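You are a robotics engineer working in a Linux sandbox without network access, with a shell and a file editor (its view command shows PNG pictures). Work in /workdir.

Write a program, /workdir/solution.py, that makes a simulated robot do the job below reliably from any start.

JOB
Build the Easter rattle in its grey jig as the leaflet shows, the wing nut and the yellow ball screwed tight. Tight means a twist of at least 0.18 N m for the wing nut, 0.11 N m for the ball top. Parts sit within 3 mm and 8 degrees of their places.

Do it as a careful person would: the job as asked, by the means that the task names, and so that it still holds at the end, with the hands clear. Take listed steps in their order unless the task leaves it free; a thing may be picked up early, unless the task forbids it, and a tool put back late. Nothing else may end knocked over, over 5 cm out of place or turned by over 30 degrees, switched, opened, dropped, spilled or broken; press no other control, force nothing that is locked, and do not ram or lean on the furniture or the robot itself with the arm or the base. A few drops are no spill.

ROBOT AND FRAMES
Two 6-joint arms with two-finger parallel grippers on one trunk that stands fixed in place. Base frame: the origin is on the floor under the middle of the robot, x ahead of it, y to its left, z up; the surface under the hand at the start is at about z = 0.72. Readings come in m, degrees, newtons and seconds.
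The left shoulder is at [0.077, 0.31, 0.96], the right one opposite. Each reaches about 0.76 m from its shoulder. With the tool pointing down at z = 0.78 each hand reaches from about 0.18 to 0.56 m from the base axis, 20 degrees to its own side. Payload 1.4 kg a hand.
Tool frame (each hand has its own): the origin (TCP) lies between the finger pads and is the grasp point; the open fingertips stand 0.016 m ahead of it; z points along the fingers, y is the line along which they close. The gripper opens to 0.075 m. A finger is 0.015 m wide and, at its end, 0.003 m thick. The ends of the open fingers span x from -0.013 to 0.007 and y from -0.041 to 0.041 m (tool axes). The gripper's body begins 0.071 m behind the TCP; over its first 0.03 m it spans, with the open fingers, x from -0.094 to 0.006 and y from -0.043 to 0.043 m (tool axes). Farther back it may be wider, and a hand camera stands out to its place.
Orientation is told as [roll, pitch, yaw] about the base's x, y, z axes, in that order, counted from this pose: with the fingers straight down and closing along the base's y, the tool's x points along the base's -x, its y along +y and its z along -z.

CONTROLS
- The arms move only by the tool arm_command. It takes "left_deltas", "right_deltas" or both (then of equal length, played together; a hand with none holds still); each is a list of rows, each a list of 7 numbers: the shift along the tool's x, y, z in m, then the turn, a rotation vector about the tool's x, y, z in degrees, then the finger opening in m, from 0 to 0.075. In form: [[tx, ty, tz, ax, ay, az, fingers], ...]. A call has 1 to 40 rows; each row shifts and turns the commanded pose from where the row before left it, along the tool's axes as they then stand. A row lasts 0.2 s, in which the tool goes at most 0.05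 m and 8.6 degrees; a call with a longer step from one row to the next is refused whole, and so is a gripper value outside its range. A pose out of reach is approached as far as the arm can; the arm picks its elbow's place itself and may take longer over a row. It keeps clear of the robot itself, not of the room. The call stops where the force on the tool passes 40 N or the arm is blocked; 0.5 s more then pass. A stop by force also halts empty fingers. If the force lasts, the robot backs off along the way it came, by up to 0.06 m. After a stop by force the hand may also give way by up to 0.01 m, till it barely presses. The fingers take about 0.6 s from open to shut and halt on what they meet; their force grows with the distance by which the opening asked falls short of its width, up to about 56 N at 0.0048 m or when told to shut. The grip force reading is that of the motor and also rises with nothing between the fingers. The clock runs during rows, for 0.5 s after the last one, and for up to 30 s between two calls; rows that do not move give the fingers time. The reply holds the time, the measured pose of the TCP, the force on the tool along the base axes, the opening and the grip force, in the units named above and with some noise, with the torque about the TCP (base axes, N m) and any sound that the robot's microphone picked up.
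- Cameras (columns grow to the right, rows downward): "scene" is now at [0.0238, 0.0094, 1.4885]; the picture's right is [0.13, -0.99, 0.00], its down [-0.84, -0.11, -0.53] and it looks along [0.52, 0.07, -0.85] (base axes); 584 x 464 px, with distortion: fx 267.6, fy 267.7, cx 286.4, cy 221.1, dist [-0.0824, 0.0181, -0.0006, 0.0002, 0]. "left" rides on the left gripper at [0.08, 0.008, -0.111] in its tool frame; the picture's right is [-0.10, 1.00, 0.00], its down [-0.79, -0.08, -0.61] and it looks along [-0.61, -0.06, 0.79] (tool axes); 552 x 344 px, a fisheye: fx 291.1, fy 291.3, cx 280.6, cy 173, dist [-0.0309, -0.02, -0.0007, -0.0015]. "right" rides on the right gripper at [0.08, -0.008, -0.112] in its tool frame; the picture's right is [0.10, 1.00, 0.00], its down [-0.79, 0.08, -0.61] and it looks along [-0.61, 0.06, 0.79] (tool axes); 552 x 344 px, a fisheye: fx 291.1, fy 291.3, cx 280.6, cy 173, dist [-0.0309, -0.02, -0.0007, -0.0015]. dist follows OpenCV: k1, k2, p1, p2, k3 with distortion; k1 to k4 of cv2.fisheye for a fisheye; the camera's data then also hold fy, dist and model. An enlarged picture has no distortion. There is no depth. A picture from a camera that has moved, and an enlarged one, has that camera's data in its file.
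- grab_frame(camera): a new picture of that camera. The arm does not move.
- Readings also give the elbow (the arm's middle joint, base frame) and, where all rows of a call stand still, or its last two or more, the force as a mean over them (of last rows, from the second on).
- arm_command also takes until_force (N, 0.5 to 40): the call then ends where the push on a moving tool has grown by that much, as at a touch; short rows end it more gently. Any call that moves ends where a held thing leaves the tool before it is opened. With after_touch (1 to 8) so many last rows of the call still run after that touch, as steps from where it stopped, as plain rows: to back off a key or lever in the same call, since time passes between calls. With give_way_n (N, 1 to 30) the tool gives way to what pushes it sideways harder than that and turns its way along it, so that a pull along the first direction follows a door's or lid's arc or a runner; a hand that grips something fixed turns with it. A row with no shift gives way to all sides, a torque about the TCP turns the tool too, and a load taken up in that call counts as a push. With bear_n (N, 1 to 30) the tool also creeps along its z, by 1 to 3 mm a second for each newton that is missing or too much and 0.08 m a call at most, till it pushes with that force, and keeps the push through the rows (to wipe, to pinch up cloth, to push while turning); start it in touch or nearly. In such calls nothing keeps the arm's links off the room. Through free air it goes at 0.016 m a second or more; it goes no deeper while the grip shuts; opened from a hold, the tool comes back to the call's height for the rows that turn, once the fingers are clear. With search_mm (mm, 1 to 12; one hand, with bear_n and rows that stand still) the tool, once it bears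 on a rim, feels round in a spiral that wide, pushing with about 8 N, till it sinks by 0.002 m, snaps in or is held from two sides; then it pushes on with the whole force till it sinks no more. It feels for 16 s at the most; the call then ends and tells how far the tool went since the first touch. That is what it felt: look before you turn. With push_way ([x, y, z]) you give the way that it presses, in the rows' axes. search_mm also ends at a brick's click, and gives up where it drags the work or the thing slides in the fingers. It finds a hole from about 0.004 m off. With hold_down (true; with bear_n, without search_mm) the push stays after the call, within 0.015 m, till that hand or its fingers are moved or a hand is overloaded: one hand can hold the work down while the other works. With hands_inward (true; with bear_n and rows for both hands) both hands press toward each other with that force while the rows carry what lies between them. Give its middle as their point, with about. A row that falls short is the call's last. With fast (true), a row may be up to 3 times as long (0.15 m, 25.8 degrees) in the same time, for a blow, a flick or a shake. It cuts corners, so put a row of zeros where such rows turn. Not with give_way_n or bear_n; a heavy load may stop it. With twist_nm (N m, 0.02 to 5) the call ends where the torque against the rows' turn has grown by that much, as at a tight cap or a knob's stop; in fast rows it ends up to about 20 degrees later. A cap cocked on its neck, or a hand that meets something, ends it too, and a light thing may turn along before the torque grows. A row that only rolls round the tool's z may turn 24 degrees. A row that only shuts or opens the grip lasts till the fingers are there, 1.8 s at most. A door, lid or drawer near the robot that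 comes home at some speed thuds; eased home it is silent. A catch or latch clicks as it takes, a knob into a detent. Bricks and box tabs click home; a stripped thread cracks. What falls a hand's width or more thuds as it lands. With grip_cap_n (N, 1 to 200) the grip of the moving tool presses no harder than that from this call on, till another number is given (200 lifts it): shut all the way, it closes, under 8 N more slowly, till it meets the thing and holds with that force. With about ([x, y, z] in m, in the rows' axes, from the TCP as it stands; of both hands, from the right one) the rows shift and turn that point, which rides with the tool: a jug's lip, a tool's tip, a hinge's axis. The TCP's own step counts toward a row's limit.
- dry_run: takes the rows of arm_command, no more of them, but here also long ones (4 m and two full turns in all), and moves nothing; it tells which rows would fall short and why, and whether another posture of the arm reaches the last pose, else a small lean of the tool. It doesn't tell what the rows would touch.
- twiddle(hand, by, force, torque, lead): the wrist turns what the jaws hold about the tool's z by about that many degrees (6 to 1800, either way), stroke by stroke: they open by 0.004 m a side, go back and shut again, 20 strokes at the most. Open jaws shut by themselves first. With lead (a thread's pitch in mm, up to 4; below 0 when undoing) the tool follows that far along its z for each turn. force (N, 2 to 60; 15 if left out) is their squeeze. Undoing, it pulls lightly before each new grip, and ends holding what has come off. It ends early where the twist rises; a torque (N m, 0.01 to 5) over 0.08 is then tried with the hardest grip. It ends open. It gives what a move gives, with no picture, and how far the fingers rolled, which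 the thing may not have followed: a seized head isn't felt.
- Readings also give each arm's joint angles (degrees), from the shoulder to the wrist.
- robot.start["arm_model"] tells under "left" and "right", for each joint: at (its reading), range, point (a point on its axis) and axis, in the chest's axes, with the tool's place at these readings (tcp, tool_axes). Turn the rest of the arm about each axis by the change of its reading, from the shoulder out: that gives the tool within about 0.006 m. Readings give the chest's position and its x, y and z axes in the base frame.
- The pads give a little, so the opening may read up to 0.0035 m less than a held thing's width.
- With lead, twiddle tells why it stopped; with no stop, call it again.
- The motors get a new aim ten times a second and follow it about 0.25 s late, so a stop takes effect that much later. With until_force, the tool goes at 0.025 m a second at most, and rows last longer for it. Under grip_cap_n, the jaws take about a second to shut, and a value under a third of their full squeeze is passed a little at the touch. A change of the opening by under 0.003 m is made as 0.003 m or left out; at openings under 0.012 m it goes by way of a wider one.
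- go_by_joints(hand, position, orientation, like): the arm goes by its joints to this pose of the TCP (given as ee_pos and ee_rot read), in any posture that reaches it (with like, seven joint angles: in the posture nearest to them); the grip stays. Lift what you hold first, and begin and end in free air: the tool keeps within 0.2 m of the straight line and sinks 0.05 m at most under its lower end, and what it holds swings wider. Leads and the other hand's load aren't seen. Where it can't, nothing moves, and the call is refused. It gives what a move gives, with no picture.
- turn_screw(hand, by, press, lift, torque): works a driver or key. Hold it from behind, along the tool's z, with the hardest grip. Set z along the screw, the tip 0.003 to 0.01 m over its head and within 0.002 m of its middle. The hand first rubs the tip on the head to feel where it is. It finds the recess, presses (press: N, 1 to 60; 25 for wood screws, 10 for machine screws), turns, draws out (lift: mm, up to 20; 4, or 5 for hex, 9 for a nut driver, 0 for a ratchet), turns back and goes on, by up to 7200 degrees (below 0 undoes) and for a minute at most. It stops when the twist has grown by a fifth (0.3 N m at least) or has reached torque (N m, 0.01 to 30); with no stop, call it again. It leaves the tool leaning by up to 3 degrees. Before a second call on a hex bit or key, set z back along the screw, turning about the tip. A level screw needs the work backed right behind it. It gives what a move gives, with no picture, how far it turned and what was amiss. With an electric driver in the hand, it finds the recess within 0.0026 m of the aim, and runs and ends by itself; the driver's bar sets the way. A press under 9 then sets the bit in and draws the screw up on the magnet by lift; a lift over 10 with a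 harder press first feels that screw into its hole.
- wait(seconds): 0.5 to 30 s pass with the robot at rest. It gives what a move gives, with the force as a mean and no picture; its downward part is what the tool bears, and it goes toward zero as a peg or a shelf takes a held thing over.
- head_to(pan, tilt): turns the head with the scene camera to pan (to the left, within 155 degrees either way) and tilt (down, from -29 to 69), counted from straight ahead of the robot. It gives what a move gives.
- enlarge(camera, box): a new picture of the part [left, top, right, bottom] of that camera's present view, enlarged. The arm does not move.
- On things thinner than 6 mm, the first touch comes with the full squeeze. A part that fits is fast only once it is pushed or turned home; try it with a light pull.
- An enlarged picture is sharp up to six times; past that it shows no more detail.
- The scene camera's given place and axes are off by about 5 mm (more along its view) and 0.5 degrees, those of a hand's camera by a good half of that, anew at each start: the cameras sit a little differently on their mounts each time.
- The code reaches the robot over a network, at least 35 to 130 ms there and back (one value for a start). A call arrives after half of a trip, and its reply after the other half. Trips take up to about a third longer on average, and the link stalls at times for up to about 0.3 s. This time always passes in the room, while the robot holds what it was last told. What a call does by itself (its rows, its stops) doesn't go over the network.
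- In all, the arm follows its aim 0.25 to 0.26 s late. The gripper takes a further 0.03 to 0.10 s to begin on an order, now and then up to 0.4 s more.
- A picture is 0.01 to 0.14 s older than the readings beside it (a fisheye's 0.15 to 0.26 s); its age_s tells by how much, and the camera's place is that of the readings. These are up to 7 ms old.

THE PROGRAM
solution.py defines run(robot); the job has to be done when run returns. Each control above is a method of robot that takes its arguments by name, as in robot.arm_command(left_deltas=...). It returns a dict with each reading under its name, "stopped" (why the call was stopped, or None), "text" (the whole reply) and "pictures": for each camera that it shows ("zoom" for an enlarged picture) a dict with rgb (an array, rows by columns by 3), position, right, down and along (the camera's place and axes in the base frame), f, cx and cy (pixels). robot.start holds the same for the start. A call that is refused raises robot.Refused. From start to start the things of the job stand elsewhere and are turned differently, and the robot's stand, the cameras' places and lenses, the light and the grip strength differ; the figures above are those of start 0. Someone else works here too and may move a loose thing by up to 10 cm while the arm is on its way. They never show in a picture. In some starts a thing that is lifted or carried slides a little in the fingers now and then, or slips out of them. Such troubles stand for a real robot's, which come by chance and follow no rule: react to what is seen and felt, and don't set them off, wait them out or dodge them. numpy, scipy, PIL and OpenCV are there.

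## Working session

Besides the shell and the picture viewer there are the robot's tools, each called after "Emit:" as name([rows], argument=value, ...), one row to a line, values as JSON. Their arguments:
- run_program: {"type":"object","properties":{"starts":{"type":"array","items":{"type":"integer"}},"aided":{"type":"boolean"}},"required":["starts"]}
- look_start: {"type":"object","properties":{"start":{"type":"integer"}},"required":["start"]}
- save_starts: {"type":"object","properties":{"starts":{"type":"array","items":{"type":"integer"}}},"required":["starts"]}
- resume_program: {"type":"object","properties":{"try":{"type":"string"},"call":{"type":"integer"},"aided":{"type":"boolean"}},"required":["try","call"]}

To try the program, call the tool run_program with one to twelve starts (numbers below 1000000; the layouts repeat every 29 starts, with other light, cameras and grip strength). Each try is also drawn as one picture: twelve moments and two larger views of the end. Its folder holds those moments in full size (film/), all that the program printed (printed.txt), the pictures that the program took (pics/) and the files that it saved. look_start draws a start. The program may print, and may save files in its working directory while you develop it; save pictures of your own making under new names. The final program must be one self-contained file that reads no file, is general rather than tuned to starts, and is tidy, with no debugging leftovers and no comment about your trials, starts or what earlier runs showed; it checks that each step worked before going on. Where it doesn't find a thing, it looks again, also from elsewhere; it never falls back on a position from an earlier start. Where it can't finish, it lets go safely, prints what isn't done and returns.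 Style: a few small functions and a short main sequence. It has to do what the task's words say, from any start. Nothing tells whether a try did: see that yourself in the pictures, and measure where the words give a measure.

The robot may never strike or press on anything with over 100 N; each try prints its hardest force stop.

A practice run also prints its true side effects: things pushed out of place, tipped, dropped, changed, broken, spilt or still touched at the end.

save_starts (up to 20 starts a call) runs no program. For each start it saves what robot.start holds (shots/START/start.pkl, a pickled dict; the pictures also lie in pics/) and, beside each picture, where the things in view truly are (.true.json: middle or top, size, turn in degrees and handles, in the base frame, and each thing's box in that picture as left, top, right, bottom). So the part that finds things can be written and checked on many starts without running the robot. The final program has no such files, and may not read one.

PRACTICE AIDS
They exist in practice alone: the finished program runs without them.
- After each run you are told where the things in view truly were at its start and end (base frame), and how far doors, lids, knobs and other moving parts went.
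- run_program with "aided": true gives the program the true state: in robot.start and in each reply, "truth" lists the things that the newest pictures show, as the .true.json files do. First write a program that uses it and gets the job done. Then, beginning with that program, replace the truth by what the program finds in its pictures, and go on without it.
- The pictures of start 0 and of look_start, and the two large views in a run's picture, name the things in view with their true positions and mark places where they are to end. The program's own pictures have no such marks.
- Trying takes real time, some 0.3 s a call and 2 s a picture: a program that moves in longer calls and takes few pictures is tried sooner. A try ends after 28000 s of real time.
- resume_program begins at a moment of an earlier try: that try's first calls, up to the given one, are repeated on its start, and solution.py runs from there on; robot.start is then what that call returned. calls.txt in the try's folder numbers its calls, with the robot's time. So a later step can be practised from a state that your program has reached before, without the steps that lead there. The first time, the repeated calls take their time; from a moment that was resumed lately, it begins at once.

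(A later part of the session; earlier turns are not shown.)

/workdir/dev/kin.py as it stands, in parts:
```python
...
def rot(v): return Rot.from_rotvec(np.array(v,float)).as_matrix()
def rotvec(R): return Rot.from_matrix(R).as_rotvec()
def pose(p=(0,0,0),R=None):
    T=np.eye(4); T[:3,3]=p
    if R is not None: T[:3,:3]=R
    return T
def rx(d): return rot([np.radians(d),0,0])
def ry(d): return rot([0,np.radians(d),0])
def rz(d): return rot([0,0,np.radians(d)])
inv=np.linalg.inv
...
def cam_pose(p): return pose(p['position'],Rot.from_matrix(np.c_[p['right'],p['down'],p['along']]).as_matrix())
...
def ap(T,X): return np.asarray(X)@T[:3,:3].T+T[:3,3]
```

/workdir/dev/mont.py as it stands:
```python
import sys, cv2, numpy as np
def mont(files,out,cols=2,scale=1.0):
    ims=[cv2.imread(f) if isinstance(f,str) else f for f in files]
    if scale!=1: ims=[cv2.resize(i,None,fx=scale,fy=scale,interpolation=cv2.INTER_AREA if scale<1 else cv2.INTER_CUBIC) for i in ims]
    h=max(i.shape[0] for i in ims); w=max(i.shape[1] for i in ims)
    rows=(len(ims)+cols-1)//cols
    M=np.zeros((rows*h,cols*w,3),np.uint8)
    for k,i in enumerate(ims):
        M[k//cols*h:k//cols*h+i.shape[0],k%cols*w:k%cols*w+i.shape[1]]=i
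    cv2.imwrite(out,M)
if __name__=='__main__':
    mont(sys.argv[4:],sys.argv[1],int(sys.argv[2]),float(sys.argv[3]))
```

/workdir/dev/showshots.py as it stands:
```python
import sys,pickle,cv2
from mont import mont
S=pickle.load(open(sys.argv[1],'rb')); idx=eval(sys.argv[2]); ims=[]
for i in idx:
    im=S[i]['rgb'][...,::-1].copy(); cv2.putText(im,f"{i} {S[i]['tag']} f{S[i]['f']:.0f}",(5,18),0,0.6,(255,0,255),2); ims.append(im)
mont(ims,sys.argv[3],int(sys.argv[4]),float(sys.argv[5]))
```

View /tmp/a.png

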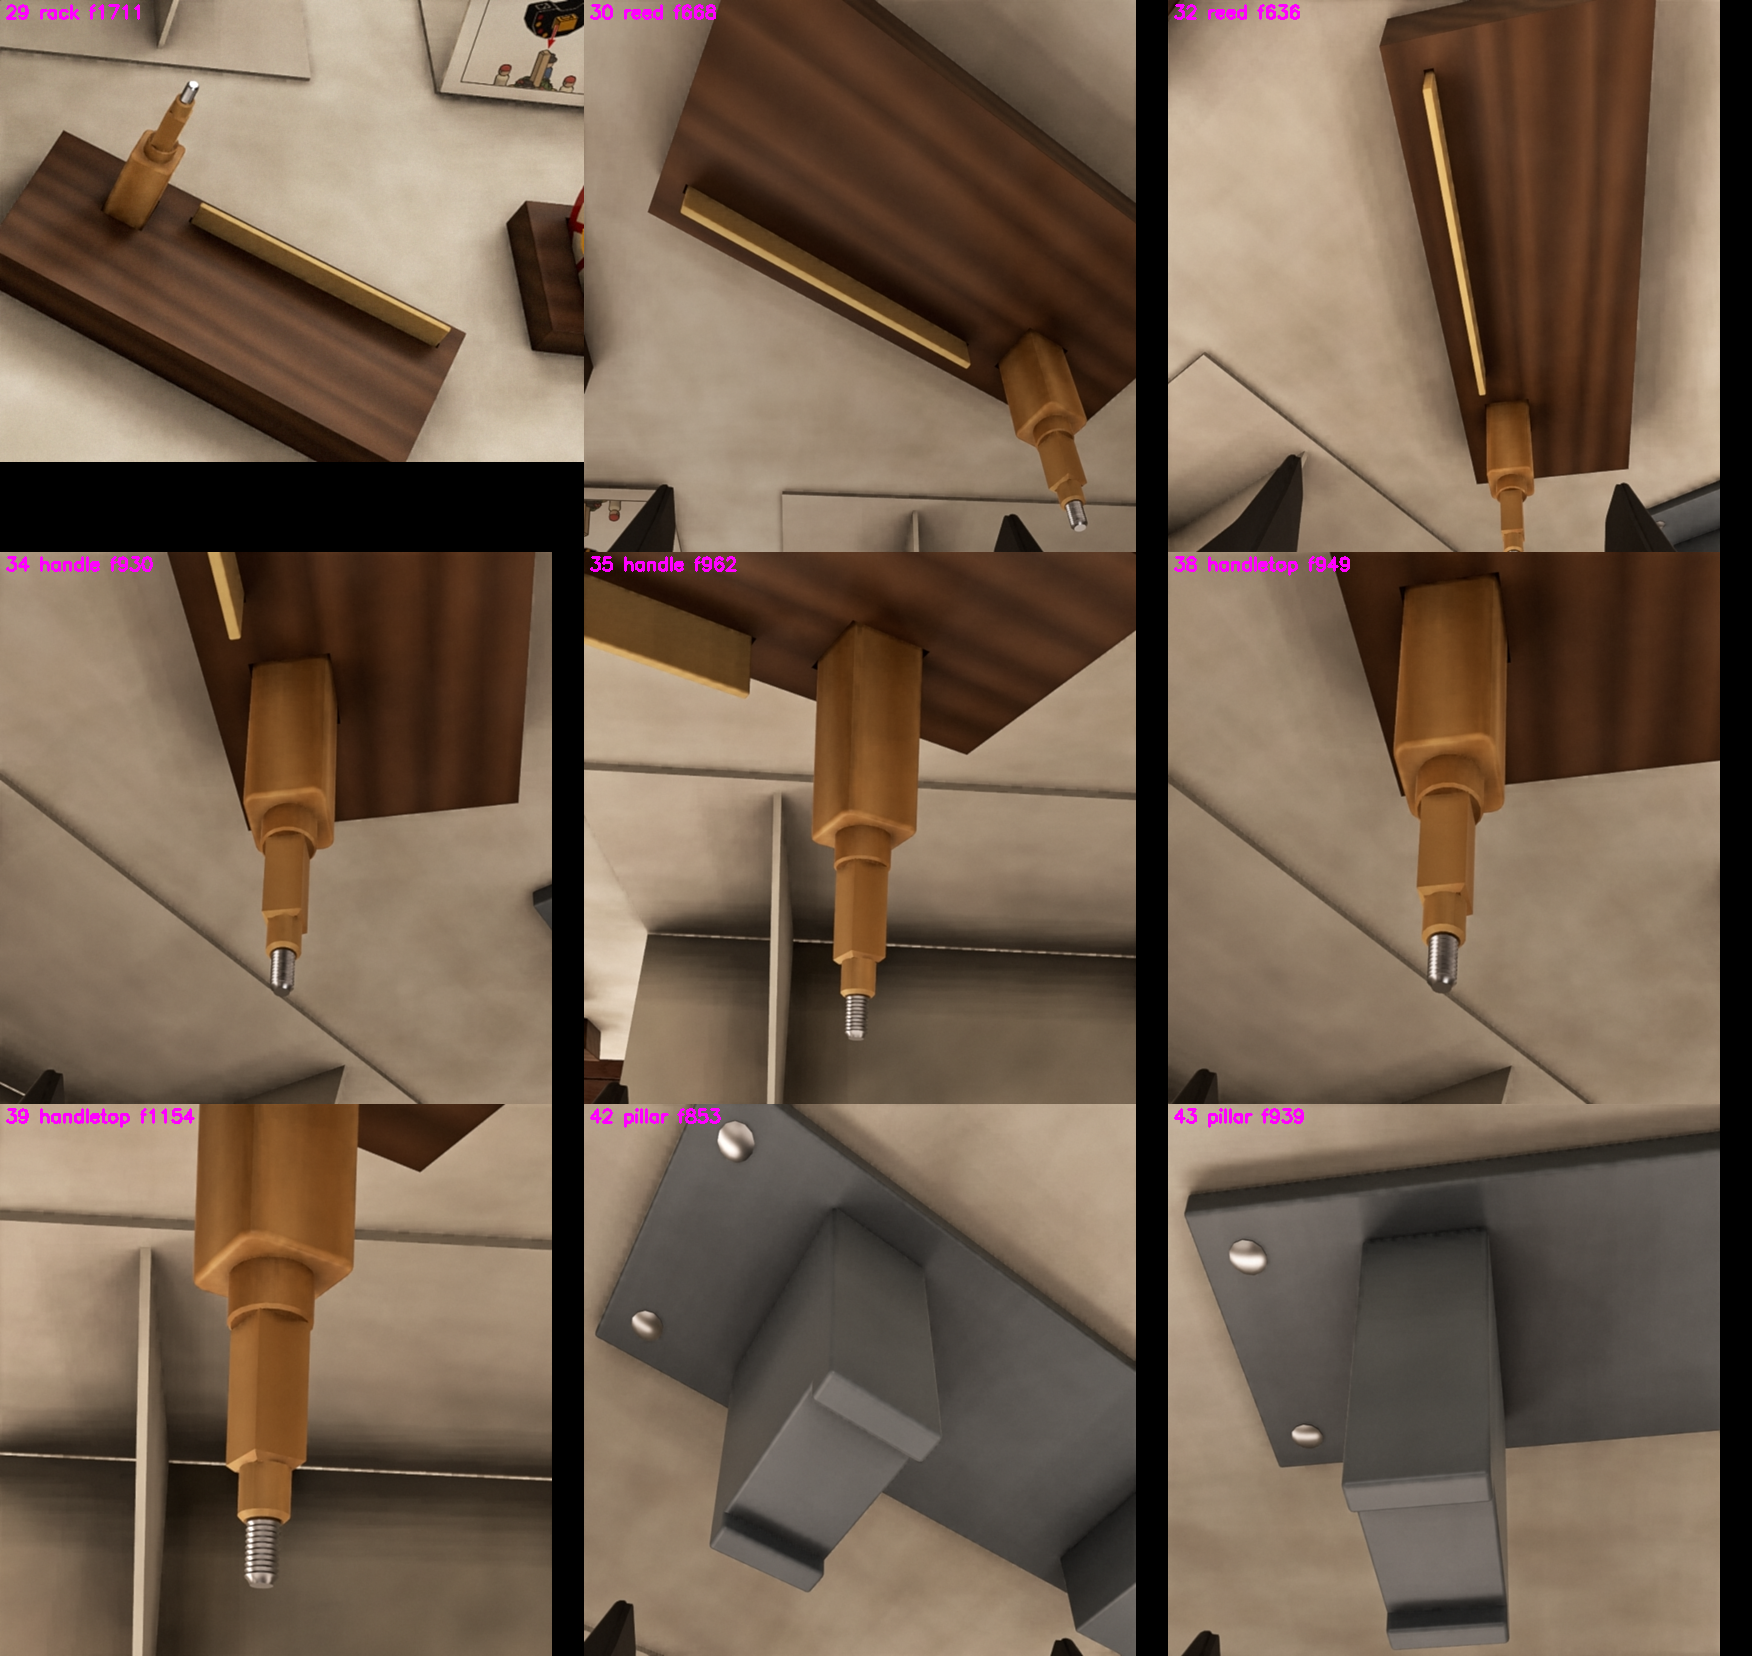

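```bash
cd /workdir
cat > dev/vis.py <<'EOF'
import cv2
import numpy as np
from kin import *

def unit(v):
    v = np.asarray(v, float)
    return v / np.maximum(np.linalg.norm(v, axis=-1, keepdims=True), 1e-12)

def circle(r, x=0, y=0, n=24):
    a = np.arange(n) * 2 * np.pi / n
    return np.c_[x + r * np.cos(a), y + r * np.sin(a)]

def oblong(x0, x1, y0, y1, r=0):
    if not r:
        return np.array([[x1, y1], [x0, y1], [x0, y0], [x1, y0]], float)
    arc = np.linspace(0, np.pi / 2, 5)
    middles = oblong(x0 + r, x1 - r, y0 + r, y1 - r)
    return np.vstack([m + r * np.c_[np.cos(arc + k * np.pi / 2), np.sin(arc + k * np.pi / 2)]
                      for k, m in enumerate(middles)])

def square(w, r=0):
    return oblong(-w / 2, w / 2, -w / 2, w / 2, r)

def loft(levels, hole=False, R=np.eye(3), solid=True):
    """Edges and triangles of a body through (outline, height) levels, given in mm."""
    a = np.array([np.c_[xy, np.full(len(xy), z)] for xy, z in levels]) @ R.T / 1000
    b = np.roll(a, -1, 1)
    sign = -1 if hole else 1
    side = sign * unit(np.cross(b[1:] - a[:-1], a[1:] - b[:-1]))
    cap = np.tile(R[:, 2], (1, a.shape[1], 1))
    faces = np.concatenate([-cap, side, cap])
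    edges = np.concatenate([np.stack([a, b, faces[:-1], faces[1:]], 2),
                            np.stack([a[:-1], a[1:], np.roll(side, 1, 1), side], 2)]).reshape(-1, 4, 3)
    tris = [np.stack([a[:-1], b[:-1], b[1:], side], 2), np.stack([a[:-1], b[1:], a[1:], side], 2)]
    weights = [np.ones(2 * side.shape[0] * side.shape[1])]
    for k, normal in ((0, -cap[0]), (-1, cap[0])):
        mid = np.tile(a[k].mean(0), (a.shape[1], 1))
        tris.append(np.stack([mid, a[k], b[k], normal], 1))
        weights.append(sign * np.sign(np.cross(a[k] - mid, b[k] - mid) @ R[:, 2]))
    return edges, np.concatenate([t.reshape(-1, 4, 3) for t in tris]), np.concatenate(weights)

def prism(xy, z0, z1, **more):
    return loft([(xy, z0), (xy, z1)], **more)

def turned(profile, x=0, y=0, n=24, **more):
    return loft([(circle(r, x, y, n), z) for r, z in profile], **more)

def decal(xy, z):
    """A painted outline on an upward face."""
    edges = prism(xy, z - 1, z)[0][len(xy):2 * len(xy)]
    edges[:, 2] = 0
    return edges, np.zeros((0, 4, 3)), np.zeros(0)

class Shape:
    def __init__(self, *lofts):
        self.edges, self.tris, self.weights = (np.concatenate(x) for x in zip(*lofts))
        self.sharp = (self.edges[:, 2] * self.edges[:, 3]).sum(1) < 0.8
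        self.lo, self.hi = self.edges[:, 0].min(0), self.edges[:, 0].max(0)
        self.middle = (self.lo + self.hi) / 2
        self.corners = np.array([[x, y, z] for x in (self.lo[0], self.hi[0])
                                 for y in (self.lo[1], self.hi[1]) for z in (self.lo[2], self.hi[2])])

class Body:
    """A rigid thing, or a camera, with its believed pose."""
    def __init__(self, shape, T, name=''):
        self.shape, self.T, self.name = shape, T, name

class View:
    def __init__(self, pic, camera):
        self.camera, self.rgb = camera, pic['rgb']
        self.f, self.c = pic['f'], np.array([pic['cx'], pic['cy']])
        self.size = np.array(self.rgb.shape[1::-1])
        self.grad = gradients(self.rgb)
        self.maps = {}

    def pixels(self, X):
        P = ap(inv(self.camera.T), X)
        return self.f * P[..., :2] / np.maximum(P[..., 2:], 1e-3) + self.c

    def ray(self, uv):
        return self.camera.T[:3, :3] @ np.r_[(np.asarray(uv) - self.c) / self.f, 1]

    def on_level(self, uv, z):
        d, o = self.ray(uv), self.camera.T[:3, 3]
        return o + d * (z - o[2]) / d[2]

    def edge_maps(self, k):
        """How clearly an edge of each of eight directions shows, in the picture shrunk k times."""
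        if k not in self.maps:
            gx, gy = gradients(cv2.resize(self.rgb, None, fx=1 / k, fy=1 / k, interpolation=cv2.INTER_AREA), 0.6)
            s = [np.linalg.norm(gx * np.cos(a) + gy * np.sin(a), axis=2) for a in np.arange(8) * np.pi / 8]
            s = [np.maximum(s[b] - 1.5 * s[(b + 4) % 8], 0) for b in range(8)]
            self.maps[k] = np.array([m / (m + 8) for m in s], np.float32)
        return self.maps[k]

def gradients(rgb, blur=1.0):
    img = rgb.astype(np.float32)
    grey = img.mean(2, keepdims=True)
    img = cv2.GaussianBlur(grey + 2 * (img - grey), (0, 0), blur) * np.float32(140 / np.percentile(grey, 75).clip(70, 200))
    return [cv2.Sobel(img, cv2.CV_32F, *d, ksize=3, scale=1 / 8) for d in ((1, 0), (0, 1))]

def hidden(eye, X, bodies):
    """Which of the points X the bodies hide from the eye."""
    out = np.zeros(len(X), bool)
    for body in bodies:
        shape, back = body.shape, inv(body.T)
        o = ap(back, eye)
        D = ap(back, X) - o
        far = np.linalg.norm(D, axis=1)
        near = np.flatnonzero(~out & (np.linalg.norm(np.cross(D, shape.middle - o), axis=1)
                                      < far * np.linalg.norm(shape.hi - shape.lo) / 2))
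        if not len(near):
            continue
        t = shape.tris[:, :3] - o
        depth = (t[:, 0] * shape.tris[:, 3]).sum(1)
        front = depth < 0
        t, d = t[front], (D[near] * (1 - 0.0006 / far[near, None])).astype(np.float32)
        way = np.sign(np.linalg.det(t))[:, None]
        hit = d @ shape.tris[front, 3].T.astype(np.float32) < depth[front]
        for k in range(3):
            hit &= d @ unit(way * np.cross(t[:, k], t[:, (k + 1) % 3])).T.astype(np.float32) > 0
        out[near] = hit @ shape.weights[front].astype(np.float32) > 0.5
    return out

def outline(view, body, others=(), gap=5.0, index=False):
    """Points on the body's visible edges: their places, pixels and normals in the picture."""
    eye, e = view.camera.T[:3, 3], body.shape.edges
    sight = ap(inv(body.T), eye) - e[:, 0]
    one, two = (sight * e[:, 2]).sum(1) > 0, (sight * e[:, 3]).sum(1) > 0
    use = np.flatnonzero((one != two) & (e[:, 2].any(1) | two) | body.shape.sharp & (one | two))
    ends = ap(body.T, e[use, :2])
    span = np.diff(view.pixels(ends), axis=1)[:, 0]
    length = np.linalg.norm(span, axis=1).clip(0, 1500)
    total = np.r_[0, np.cumsum(length)]
    at = np.arange(gap / 2, total[-1], gap)
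    k = np.searchsorted(total, at) - 1
    part = ((at - total[k]) / length[k])[:, None]
    X = ends[k, 0] * (1 - part) + ends[k, 1] * part
    uv = view.pixels(X)
    keep = np.flatnonzero(((uv > 3) & (uv < view.size - 4)).all(1))
    keep = keep[~hidden(eye, X[keep], {body, *others})]
    out = X[keep], uv[keep], unit(span[k[keep]]) @ [[0, 1], [-1, 0]]
    return out + (use[k[keep]], part[keep]) if index else out

def edge_offsets(view, uv, normal, reach):
    """Offsets along the normals of the edges that the picture shows there, and their clarity."""
    steps = np.arange(-reach, reach + 1, dtype=np.float32)
    gx = gy = 0
    for slide in (-1.5, 0, 1.5):
        at = ((uv + slide * normal[:, ::-1] * [1, -1])[:, None] + steps[:, None] * normal[:, None]).astype(np.float32)
        gx, gy = (s + cv2.remap(g, at, None, cv2.INTER_LINEAR) / 3 for s, g in zip((gx, gy), view.grad))
    nx, ny = normal[:, 0, None, None], normal[:, 1, None, None]
    across, along = np.linalg.norm(gx * nx + gy * ny, axis=2), np.linalg.norm(gx * ny - gy * nx, axis=2)
    a, b, c = across[:, :-2], across[:, 1:-1], across[:, 2:]
    clear = np.maximum(b - 2 * along[:, 1:-1] - 1, 0) * ((b > a) & (b >= c))
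    shift = (0.5 * (a - c) / np.minimum(a - 2 * b + c, -1e-6)).clip(-0.5, 0.5)
    return steps[1:-1] + shift, clear / (clear + 5)

def pixel_jacobian(view, X, normal):
    """Change of each point's offset along its normal for a shift of the point in the world."""
    P = ap(inv(view.camera.T), X)
    g = np.c_[normal, -(normal * P[:, :2]).sum(1) / P[:, 2]] * view.f / P[:, 2:]
    return g @ view.camera.T[:3, :3].T

def nudge(T, d, pivot):
    R = rot(d[3:])
    return pose(pivot + d[:3] - R @ pivot, R) @ T

def match(view, body, others=()):
    """The share of the body's visible edges that the picture confirms, and their number."""
    X, uv, normal = outline(view, body, others)
    if len(X) < 8:
        return 0.0, 0
    at, clear = edge_offsets(view, uv, normal, 4)
    return float((np.minimum(2 * clear, 1) * np.exp(-(at / 1.8) ** 2)).max(1).mean()), len(X)

class Free:
    """Bodies that move as one in a fit, with the doubt (m, degrees) about their present pose."""
    def __init__(self, bodies, shift, turn, pivot=None):
        self.bodies = list(bodies)
        first = self.bodies[0]
        self.pivot = ap(first.T, first.shape.middle) if pivot is None else np.array(pivot)
        self.weight = 1 / np.r_[np.broadcast_to(shift, 3), np.radians(np.broadcast_to(turn, 3))] ** 2
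        self.moved = np.zeros(6)

def fit(views, bodies, frees, others=(), blurs=(6, 3, 1.5, 1)):
    """Move the free groups until the bodies' edges lie on the edges in the pictures."""
    weight = np.concatenate([f.weight for f in frees])
    for blur in blurs:
        rows = []
        for view in views:
            for body in bodies:
                X, uv, normal = outline(view, body, [*bodies, *others])
                signs = [(body in f.bodies) - (view.camera in f.bodies) for f in frees]
                if len(X) and any(signs):
                    g = pixel_jacobian(view, X, normal)
                    J = np.hstack([s * np.c_[g, np.cross(X - f.pivot, g)] for s, f in zip(signs, frees)])
                    rows.append((J, *edge_offsets(view, uv, normal, int(2.5 * blur) + 2)))
        if not rows:
            return None
        J, at, clear = (np.concatenate(x) for x in zip(*rows))
        moved, d = np.concatenate([f.moved for f in frees]), np.zeros(len(weight))
        for _ in range(6):
            p = clear * np.exp(-0.5 * ((at - (J @ d)[:, None]) / blur) ** 2)
            p /= (p.sum(1, keepdims=True) + 0.15) * 2 * blur ** 2
            H = J.T @ (J * p.sum(1)[:, None]) + np.diag(weight)
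            d = np.linalg.solve(H, J.T @ (p * at).sum(1) - weight * moved)
        for f, step in zip(frees, d.reshape(-1, 6)):
            for body in f.bodies:
                body.T = nudge(body.T, step, f.pivot)
            f.pivot, f.moved = f.pivot + step[:3], f.moved + step
    return inv(H)

def slide(view, bodies, reach, others=(), k=None):
    """The best shift in pixels (within reach, m) of the bodies' outline over the picture, and its score."""
    found = [outline(view, b, [*bodies, *others], 4.0 * (k or 2)) for b in bodies]
    X, uv, normal = (np.concatenate(x) for x in zip(*found))
    if len(X) < 8:
        return 0.0, np.zeros(3)
    scale = view.f / ap(inv(view.camera.T), X)[:, 2].mean()
    k = k or int(np.clip(round(scale * 0.0007), 1, 6))
    r = int(reach * scale / k) + 1
    maps = view.edge_maps(k)
    score = np.zeros((2 * r + 1, 2 * r + 1), np.float32)
    bins = np.round(np.arctan2(normal[:, 1], normal[:, 0]) * 8 / np.pi).astype(int) % 8
    for b, (u, v) in zip(bins, np.round((uv + 0.5) / k - 0.5).astype(int)):
        patch = maps[b, max(v - r, 0):v + r + 1, max(u - r, 0):u + r + 1]
        top, left = max(r - v, 0), max(r - u, 0)
        score[top:top + patch.shape[0], left:left + patch.shape[1]] += patch
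    v, u = np.unravel_index(score.argmax(), score.shape)
    return float(score.max() / len(X)), view.camera.T[:3, :2] @ [u - r, v - r] * k / scale

def draw(view, bodies, others=(), scale=1):
    img = cv2.resize(view.rgb[..., ::-1].copy(), None, fx=scale, fy=scale, interpolation=cv2.INTER_CUBIC)
    for body in bodies:
        X, uv, normal = outline(view, body, [*bodies, *others], 4)
        if not len(X): continue
        at, clear = edge_offsets(view, uv, normal, 4)
        good = (np.minimum(2 * clear, 1) * np.exp(-(at / 1.8) ** 2)).max(1) > 0.4
        for p, g in zip(uv, good):
            cv2.circle(img, tuple(np.round(((p + 0.5) * scale - 0.5) * 16).astype(int)), 12, (255, 255, 0) if g else (255, 0, 255), -1, cv2.LINE_AA, 4)
    return img
EOF
cat > dev/models.py <<'EOF'
from vis import *
SIDE=np.array([[0,0,1],[1,0,0],[0,1,0]],float)   # outline (y,z), extruded along x
FACE=np.array([[1,0,0],[0,0,-1],[0,1,0]],float)  # outline (x,z), extruded along -y
def jig(x0=-55,x1=205,w=40,t=8,s=30,sz=48,h=11.6,p0=136,p1=164,pw=27,pi=21,pz=78,lz=82,sx=10,sy=28):
    u=np.array([[pw,t],[pw,lz],[pi,lz],[pi,pz],[-pi,pz],[-pi,lz],[-pw,lz],[-pw,t]])
    return Shape(prism(oblong(x0,x1,-w,w),0,t),prism(square(2*s),t,sz),prism(square(2*h),t,sz,hole=True),prism(u,p0,p1,R=SIDE))
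def handle(w=22,r=2,z1=70,r1=7,z2=79,q=10,z3=103,q2=8,z4=104,r2=4.5,z5=113,r3=3,z6=125.5,c=1.2):
    return Shape(loft([(square(w-2*c,r-c+.1),0),(square(w,r),c),(square(w,r),z1-c),(square(w-2*c,r-c+.1),z1)]),prism(circle(r1),z1,z2),loft([(square(q),z2),(square(q),z3),(square(q2),z4)]),
      turned([(r2,z4),(r2,z5-1),(r2-1,z5)]),turned([(r3,z5),(r3,z6-1),(r3-1,z6)]))
def plain(x0=-20,x1=180,w=20,r=5,t=8,h=7.6,dx=132,dy=12,dr=3,dz=22,sx=166,sr=3,sz=54):
    pins=[turned([(dr,t),(dr,dz-1),(dr-1,dz)],dx,y,16) for y in(-dy,dy)]
    return Shape(prism(oblong(x0,x1,-w,w,r),0,t),prism(circle(h),0,t,hole=True),*pins,turned([(sr,t),(sr,sz-1),(sr-1,sz)],sx,0,16))
def painted(x0=-20,x1=180,w=20,r=5,t=8,h=5,sx=166,h2=3.5,a=2.5,b=3.7,f0=40,f1=82,f2=124,fr=4.5):
    lines=[decal(oblong(x0+e,x1-e,-w+e,w-e,r-e+1),t) for e in(a,b)]
    return Shape(prism(oblong(x0,x1,-w,w,r),0,t),prism(circle(h),0,t,hole=True),prism(circle(h2,sx),0,t,hole=True),*lines,*[decal(circle(fr,x),t) for x in(f0,f1,f2)])
def cog(R=22,a=1.8,r=13,b=2.4,h=10.8,t=24):
    tooth=np.array([[r,-b],[R,-a],[R,a],[r,b]])
    xy=np.vstack([tooth@rz(22.5+45*k)[:2,:2].T for k in range(8)])
    return Shape(prism(xy,0,t),prism(square(h),0,t,hole=True))
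def block(x0=120,x1=180,w=20,r=3,t=25.5,s=1.9,se=148,dx=132,dy=12,h=3.5,sx=166,h2=3.5):
    o=oblong(x0,x1,-w,w,r); xy=np.vstack([o[:10],[[x0,s],[se,s],[se,-s],[x0,-s]],o[10:]])
    return Shape(prism(xy,0,t),*[prism(circle(q,x,y),0,t,hole=True) for q,x,y in((h,dx,dy),(h,dx,-dy),(h2,sx,0))])
def reed(l=130,t=3,h=24): return Shape(prism(oblong(-l/2,l/2,-t/2,t/2),0,h))
def ball(r0=9,z1=6,R=15,z2=20,r3=8,z3=28): return Shape(turned([(r0,0),(R,z1),(R,z2),(r3,z3)],n=32))
def nut(r0=7,r1=5.3,hz=9,h=3,t=1.5,ax=6,az=2.5,bx=13.5,bz=6.5,cx=16.5,cz=13.5,dx=16,dz=16.5,ex=14.3,ez=18,fx=11,fz=17.6,gx=5.3,gz=9.5):
    wing=np.array([[ax,az],[bx,bz],[cx,cz],[dx,dz],[ex,ez],[fx,fz],[gx,gz]])
    return Shape(turned([(r0,0),(r1,hz)]),prism(circle(h),0,hz,hole=True),prism(wing,-t,t,R=FACE),prism(wing,-t,t,R=rz(180)@FACE))
def rack(l=220,w=90,t=30): return Shape(prism(oblong(-l/2,l/2,-w/2,w/2),0,t))
def rest(l=130,w=150,t=4,rw=10,rz_=14):
    u=np.array([[l/2,0],[l/2,rz_],[l/2-rw,rz_],[l/2-rw,t],[rw-l/2,t],[rw-l/2,rz_],[-l/2,rz_],[-l/2,0]])
    return Shape(prism(u,-w/2,w/2,R=FACE))
ALL=dict(jig=jig,handle=handle,plain=plain,painted=painted,cog=cog,block=block,reed=reed,ball=ball,nut=nut,rack=rack,rest=rest)
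TRUE={'handle':'rattle handle','plain':'plain cheek','painted':'painted cheek','cog':'cog wheel','block':'slotted end block','reed':'wooden reed','ball':'ball top','nut':'wing nut','rack':'rattle parts block','rest':'cheek rest'}
EOF
cat > dev/t1.py <<'EOF'
import pickle,json,time
from models import *
from mont import mont
np.set_printoptions(precision=4,suppress=True,linewidth=200)
S=pickle.load(open('../runs/004_start0/shots.pkl','rb'))
tr={t['name']:t for t in json.load(open('../shots/0/pics/000_scene.true.json'))['things']}
B={}
for n,fn in ALL.items():
    sh=fn()
    if n=='jig': T=pose([0.511,0.125,0.72],rz(-90))
    else:
        t=tr[TRUE[n]]; R=rz(t['yaw'])
        if n=='nut': R=R@rx(90)
        if n=='plain': R=R@ry(-2)
        T=pose(np.array(t['centre'])-R@sh.middle,R)
    B[n]=Body(sh,T,n)
cams=[];ims=[]
for i,s in enumerate(S):
    cam=Body(None,cam_pose(s)); v=View(s,cam); bs=list(B.values()); t=time.time()
    vis=[b for b in bs if ap(inv(cam.T),ap(b.T,b.shape.middle))[2]>0.05 and len(outline(v,b)[0])]
    sc,d=slide(v,vis,0.025); cam.T=pose(-d)@cam.T
    piv=v.on_level(v.size/2,0.74)
    fit([v],vis,[Free([cam],0.01,3,piv)],blurs=(12,8,6,3,2))
    E=cam.T@inv(cam_pose(s))
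    print(i,s['tag'],[(b.name,round(match(v,b,vis)[0],2)) for b in vis],round(sc,2),np.degrees(rotvec(E[:3,:3])).round(1),((cam.T[:3,3]-s['position'])*1000).round(1),round(time.time()-t,2))
    cams.append(cam.T); ims.append(draw(v,vis))
pickle.dump((cams,{n:b.T for n,b in B.items()}),open('/tmp/init.pkl','wb'))
mont([ims[i] for i in(0,2,7,9,13,14,17,18,22,26,28,30,35,39,42,43)],'/tmp/a.png',4,0.85)
EOF
cd dev; python3 t1.py
```

```text
0 painted [('jig', 0.0), ('plain', 0.49), ('painted', 0.63), ('cog', 0.61), ('rest', 0.6)] 0.49 [ 1.6  0.  -0.5] [ 0.2 -2.4  1.3] 0.18
1 painted [('plain', 0.32), ('painted', 0.65), ('rest', 0.5)] 0.58 [ 1.7  0.4 -0.9] [-2.8 -3.4 -2.6] 0.08
2 plain [('jig', 0.19), ('plain', 0.64), ('painted', 0.81), ('cog', 0.04), ('block', 0.24), ('nut', 0.31), ('rest', 0.5)] 0.41 [ 1.2  1.1 -0.9] [ 8.3 -3.8  4. ] 0.14
3 plain [('plain', 0.66), ('painted', 0.75), ('rest', 0.34)] 0.43 [ 1.9  0.4 -1.3] [-0.9 -2.2 -2.7] 0.11
4 pins [('plain', 0.61), ('rest', 0.41)] 0.63 [-0.4 -0.3 -0.5] [1.4 1.1 0. ] 0.04
5 pins [('plain', 0.46), ('rest', 0.55)] 0.55 [ 0.6  0.9 -1.5] [8.  0.6 1.2] 0.05
6 pins [('plain', 0.41), ('painted', 0.9), ('rest', 0.39)] 0.47 [ 2.6  0.6 -1.4] [-0.9 -6.8 -3.8] 0.06
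7 pins [('plain', 0.5), ('rest', 0.43)] 0.56 [ 0.3  0.4 -0.1] [0.4 2.1 1.1] 0.04
8 ball [('ball', 0.49)] 0.66 [ 1.   1.1 -1. ] [7.3 3.  2.9] 0.02
9 ball [('ball', 0.45)] 0.67 [ 0.9 -1.9 -1.6] [-1.4  6.2 -1.4] 0.02
10 cog [('jig', 0.12), ('cog', 0.64)] 0.53 [ 1.7 -0.7 -0.5] [ 2.8 -4.6  2. ] 0.04
11 cog [('jig', 0.09), ('cog', 0.68)] 0.47 [ 1.4 -1.3 -1.3] [ 1.9 -1.2 -1.9] 0.04
12 cog [('jig', 0.04), ('cog', 0.69)] 0.52 [ 1.9 -0.2 -1.4] [-3.1 -1.7 -3.9] 0.04
13 cog [('jig', 0.15), ('cog', 0.74)] 0.55 [ 1.8 -0.4  0.5] [ 1.4 -0.7 -0.9] 0.04
14 nut [('jig', 0.23), ('nut', 0.32)] 0.49 [ 1.8  4.  -5.6] [21.4  3.7 10. ] 0.03
15 nut [('jig', 0.49), ('nut', 0.36)] 0.39 [ 2.6 -1.2 -0.9] [-2.5  0.8 -9.5] 0.03
16 nut [('jig', 0.11), ('nut', 0.19)] 0.33 [ 0.7  0.  -5.2] [ 1.9 18.4  1. ] 0.03
17 nut [('jig', 0.08), ('nut', 0.24)] 0.33 [ 0.1  5.1 -5.5] [27.3 -1.7 -1.9] 0.03
18 block [('block', 0.77)] 0.66 [ 1.3 -1.1 -1. ] [ 1.9 -4.8  2.1] 0.03
19 block [('jig', 0.24), ('block', 0.58)] 0.54 [-1.7  2.2 -1. ] [13.6  9.3 -0.7] 0.04
20 block [('jig', 0.3), ('block', 0.81)] 0.56 [ 1.5 -0.9 -1. ] [-1.7  2.7 -4. ] 0.03
21 block [('jig', 0.78), ('block', 0.44)] 0.55 [2.7 1.6 0.9] [ 8.1 -4.6  6.6] 0.04
22 jig [('jig', 0.47), ('handle', 0.51), ('cog', 0.08), ('block', 0.36), ('reed', 0.35), ('nut', 0.18), ('rack', 0.55)] 0.26 [ 1.1 -1.5 -0.3] [-2.2  1.8 -4.7] 0.16
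23 jig [('jig', 0.39), ('handle', 0.0), ('rack', 0.48)] 0.42 [ 1.3 -0.5 -0.8] [-0.5 -0.1 -0.5] 0.05
24 jig [('jig', 0.38), ('cog', 0.24), ('block', 0.35), ('nut', 0.0)] 0.22 [ 2.4 -1.5 -1.1] [ -3.    5.4 -11.6] 0.11
25 socket [('jig', 0.27), ('nut', 0.19)] 0.32 [ 0.2 -0.8 -2.8] [-5.3 12.5  8.5] 0.05
26 socket [('jig', 0.4), ('block', 0.06), ('nut', 0.03)] 0.39 [-2.9  1.5 -2.1] [ 9.  18.3 -0.1] 0.05
27 socket [('jig', 0.44), ('cog', 0.04), ('nut', 0.07)] 0.32 [ 0.7 -3.4 -1.5] [-19.5   6.8   2. ] 0.05
28 jig [('jig', 0.58), ('cog', 0.14), ('block', 0.33), ('nut', 0.23)] 0.35 [-0.5 -1.4 -0.6] [-14.4   9.4 -20.6] 0.11
29 rack [('handle', 0.54), ('reed', 0.9), ('rack', 0.96)] 0.65 [-0.2 -0.4  0.2] [-2.7 -5.6 -4.7] 0.1
30 reed [('handle', 0.48), ('reed', 0.93), ('rack', 0.88)] 0.39 [ 1.8 -0.9 -2. ] [-8.2 -2.4 -0.6] 0.06
31 reed [('handle', 0.51), ('reed', 0.9), ('rack', 0.93)] 0.39 [ 1.7 -1.5 -2. ] [-3.8  1.9  1.4] 0.05
32 reed [('jig', 0.46), ('handle', 0.57), ('reed', 0.71), ('rack', 0.74)] 0.39 [ 1.7  0.  -2.5] [-7.6 -6.5 -1.5] 0.06
33 handle [('handle', 0.49), ('reed', 0.88), ('rack', 0.84)] 0.4 [ 2.4 -1.5 -1.5] [-11.4  -1.4  -2.7] 0.05
34 handle [('jig', 0.0), ('handle', 0.59), ('reed', 0.65), ('rack', 0.89)] 0.45 [ 2.1 -0.1 -1.9] [-11.   -7.2  -2. ] 0.06
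35 handle [('handle', 0.46), ('reed', 0.92), ('rack', 0.82)] 0.36 [ 2.8 -1.1 -0.3] [-7.9 -3.5 -3.4] 0.05
36 handle [('handle', 0.62), ('reed', 0.9), ('rack', 0.93)] 0.33 [ 2.  -2.5 -1. ] [-11.8   4.   -3.2] 0.04
37 handletop [('handle', 0.52), ('reed', 0.75), ('rack', 0.89)] 0.39 [ 2.4 -1.7 -1.3] [-14.9   0.3   0.1] 0.05
38 handletop [('handle', 0.61), ('rack', 0.94)] 0.46 [ 2.2 -0.  -1.6] [-11.4  -7.8  -0.2] 0.04
39 handletop [('handle', 0.51), ('rack', 0.89)] 0.4 [ 2.7 -1.8 -1. ] [-14.5   0.5  -4.2] 0.04
40 jig [('jig', 0.4), ('plain', 0.0), ('cog', 0.18), ('block', 0.31), ('nut', 0.0)] 0.24 [ 1.9 -0.1 -2.2] [-10.1   4.5  -9.1] 0.15
41 jig [('jig', 0.42), ('plain', 0.21), ('cog', 0.13), ('nut', 0.18), ('rest', 0.07)] 0.26 [ 2.6  0.9 -1.8] [-12.   -4.1  -7.3] 0.08
42 pillar [('jig', 0.49)] 0.37 [ 1.5 -0.9 -2.4] [-15.5   2.6  -2.8] 0.04
43 pillar [('jig', 0.46)] 0.39 [ 1.5 -1.5 -2.6] [-12.2   9.7  -5.7] 0.04
```

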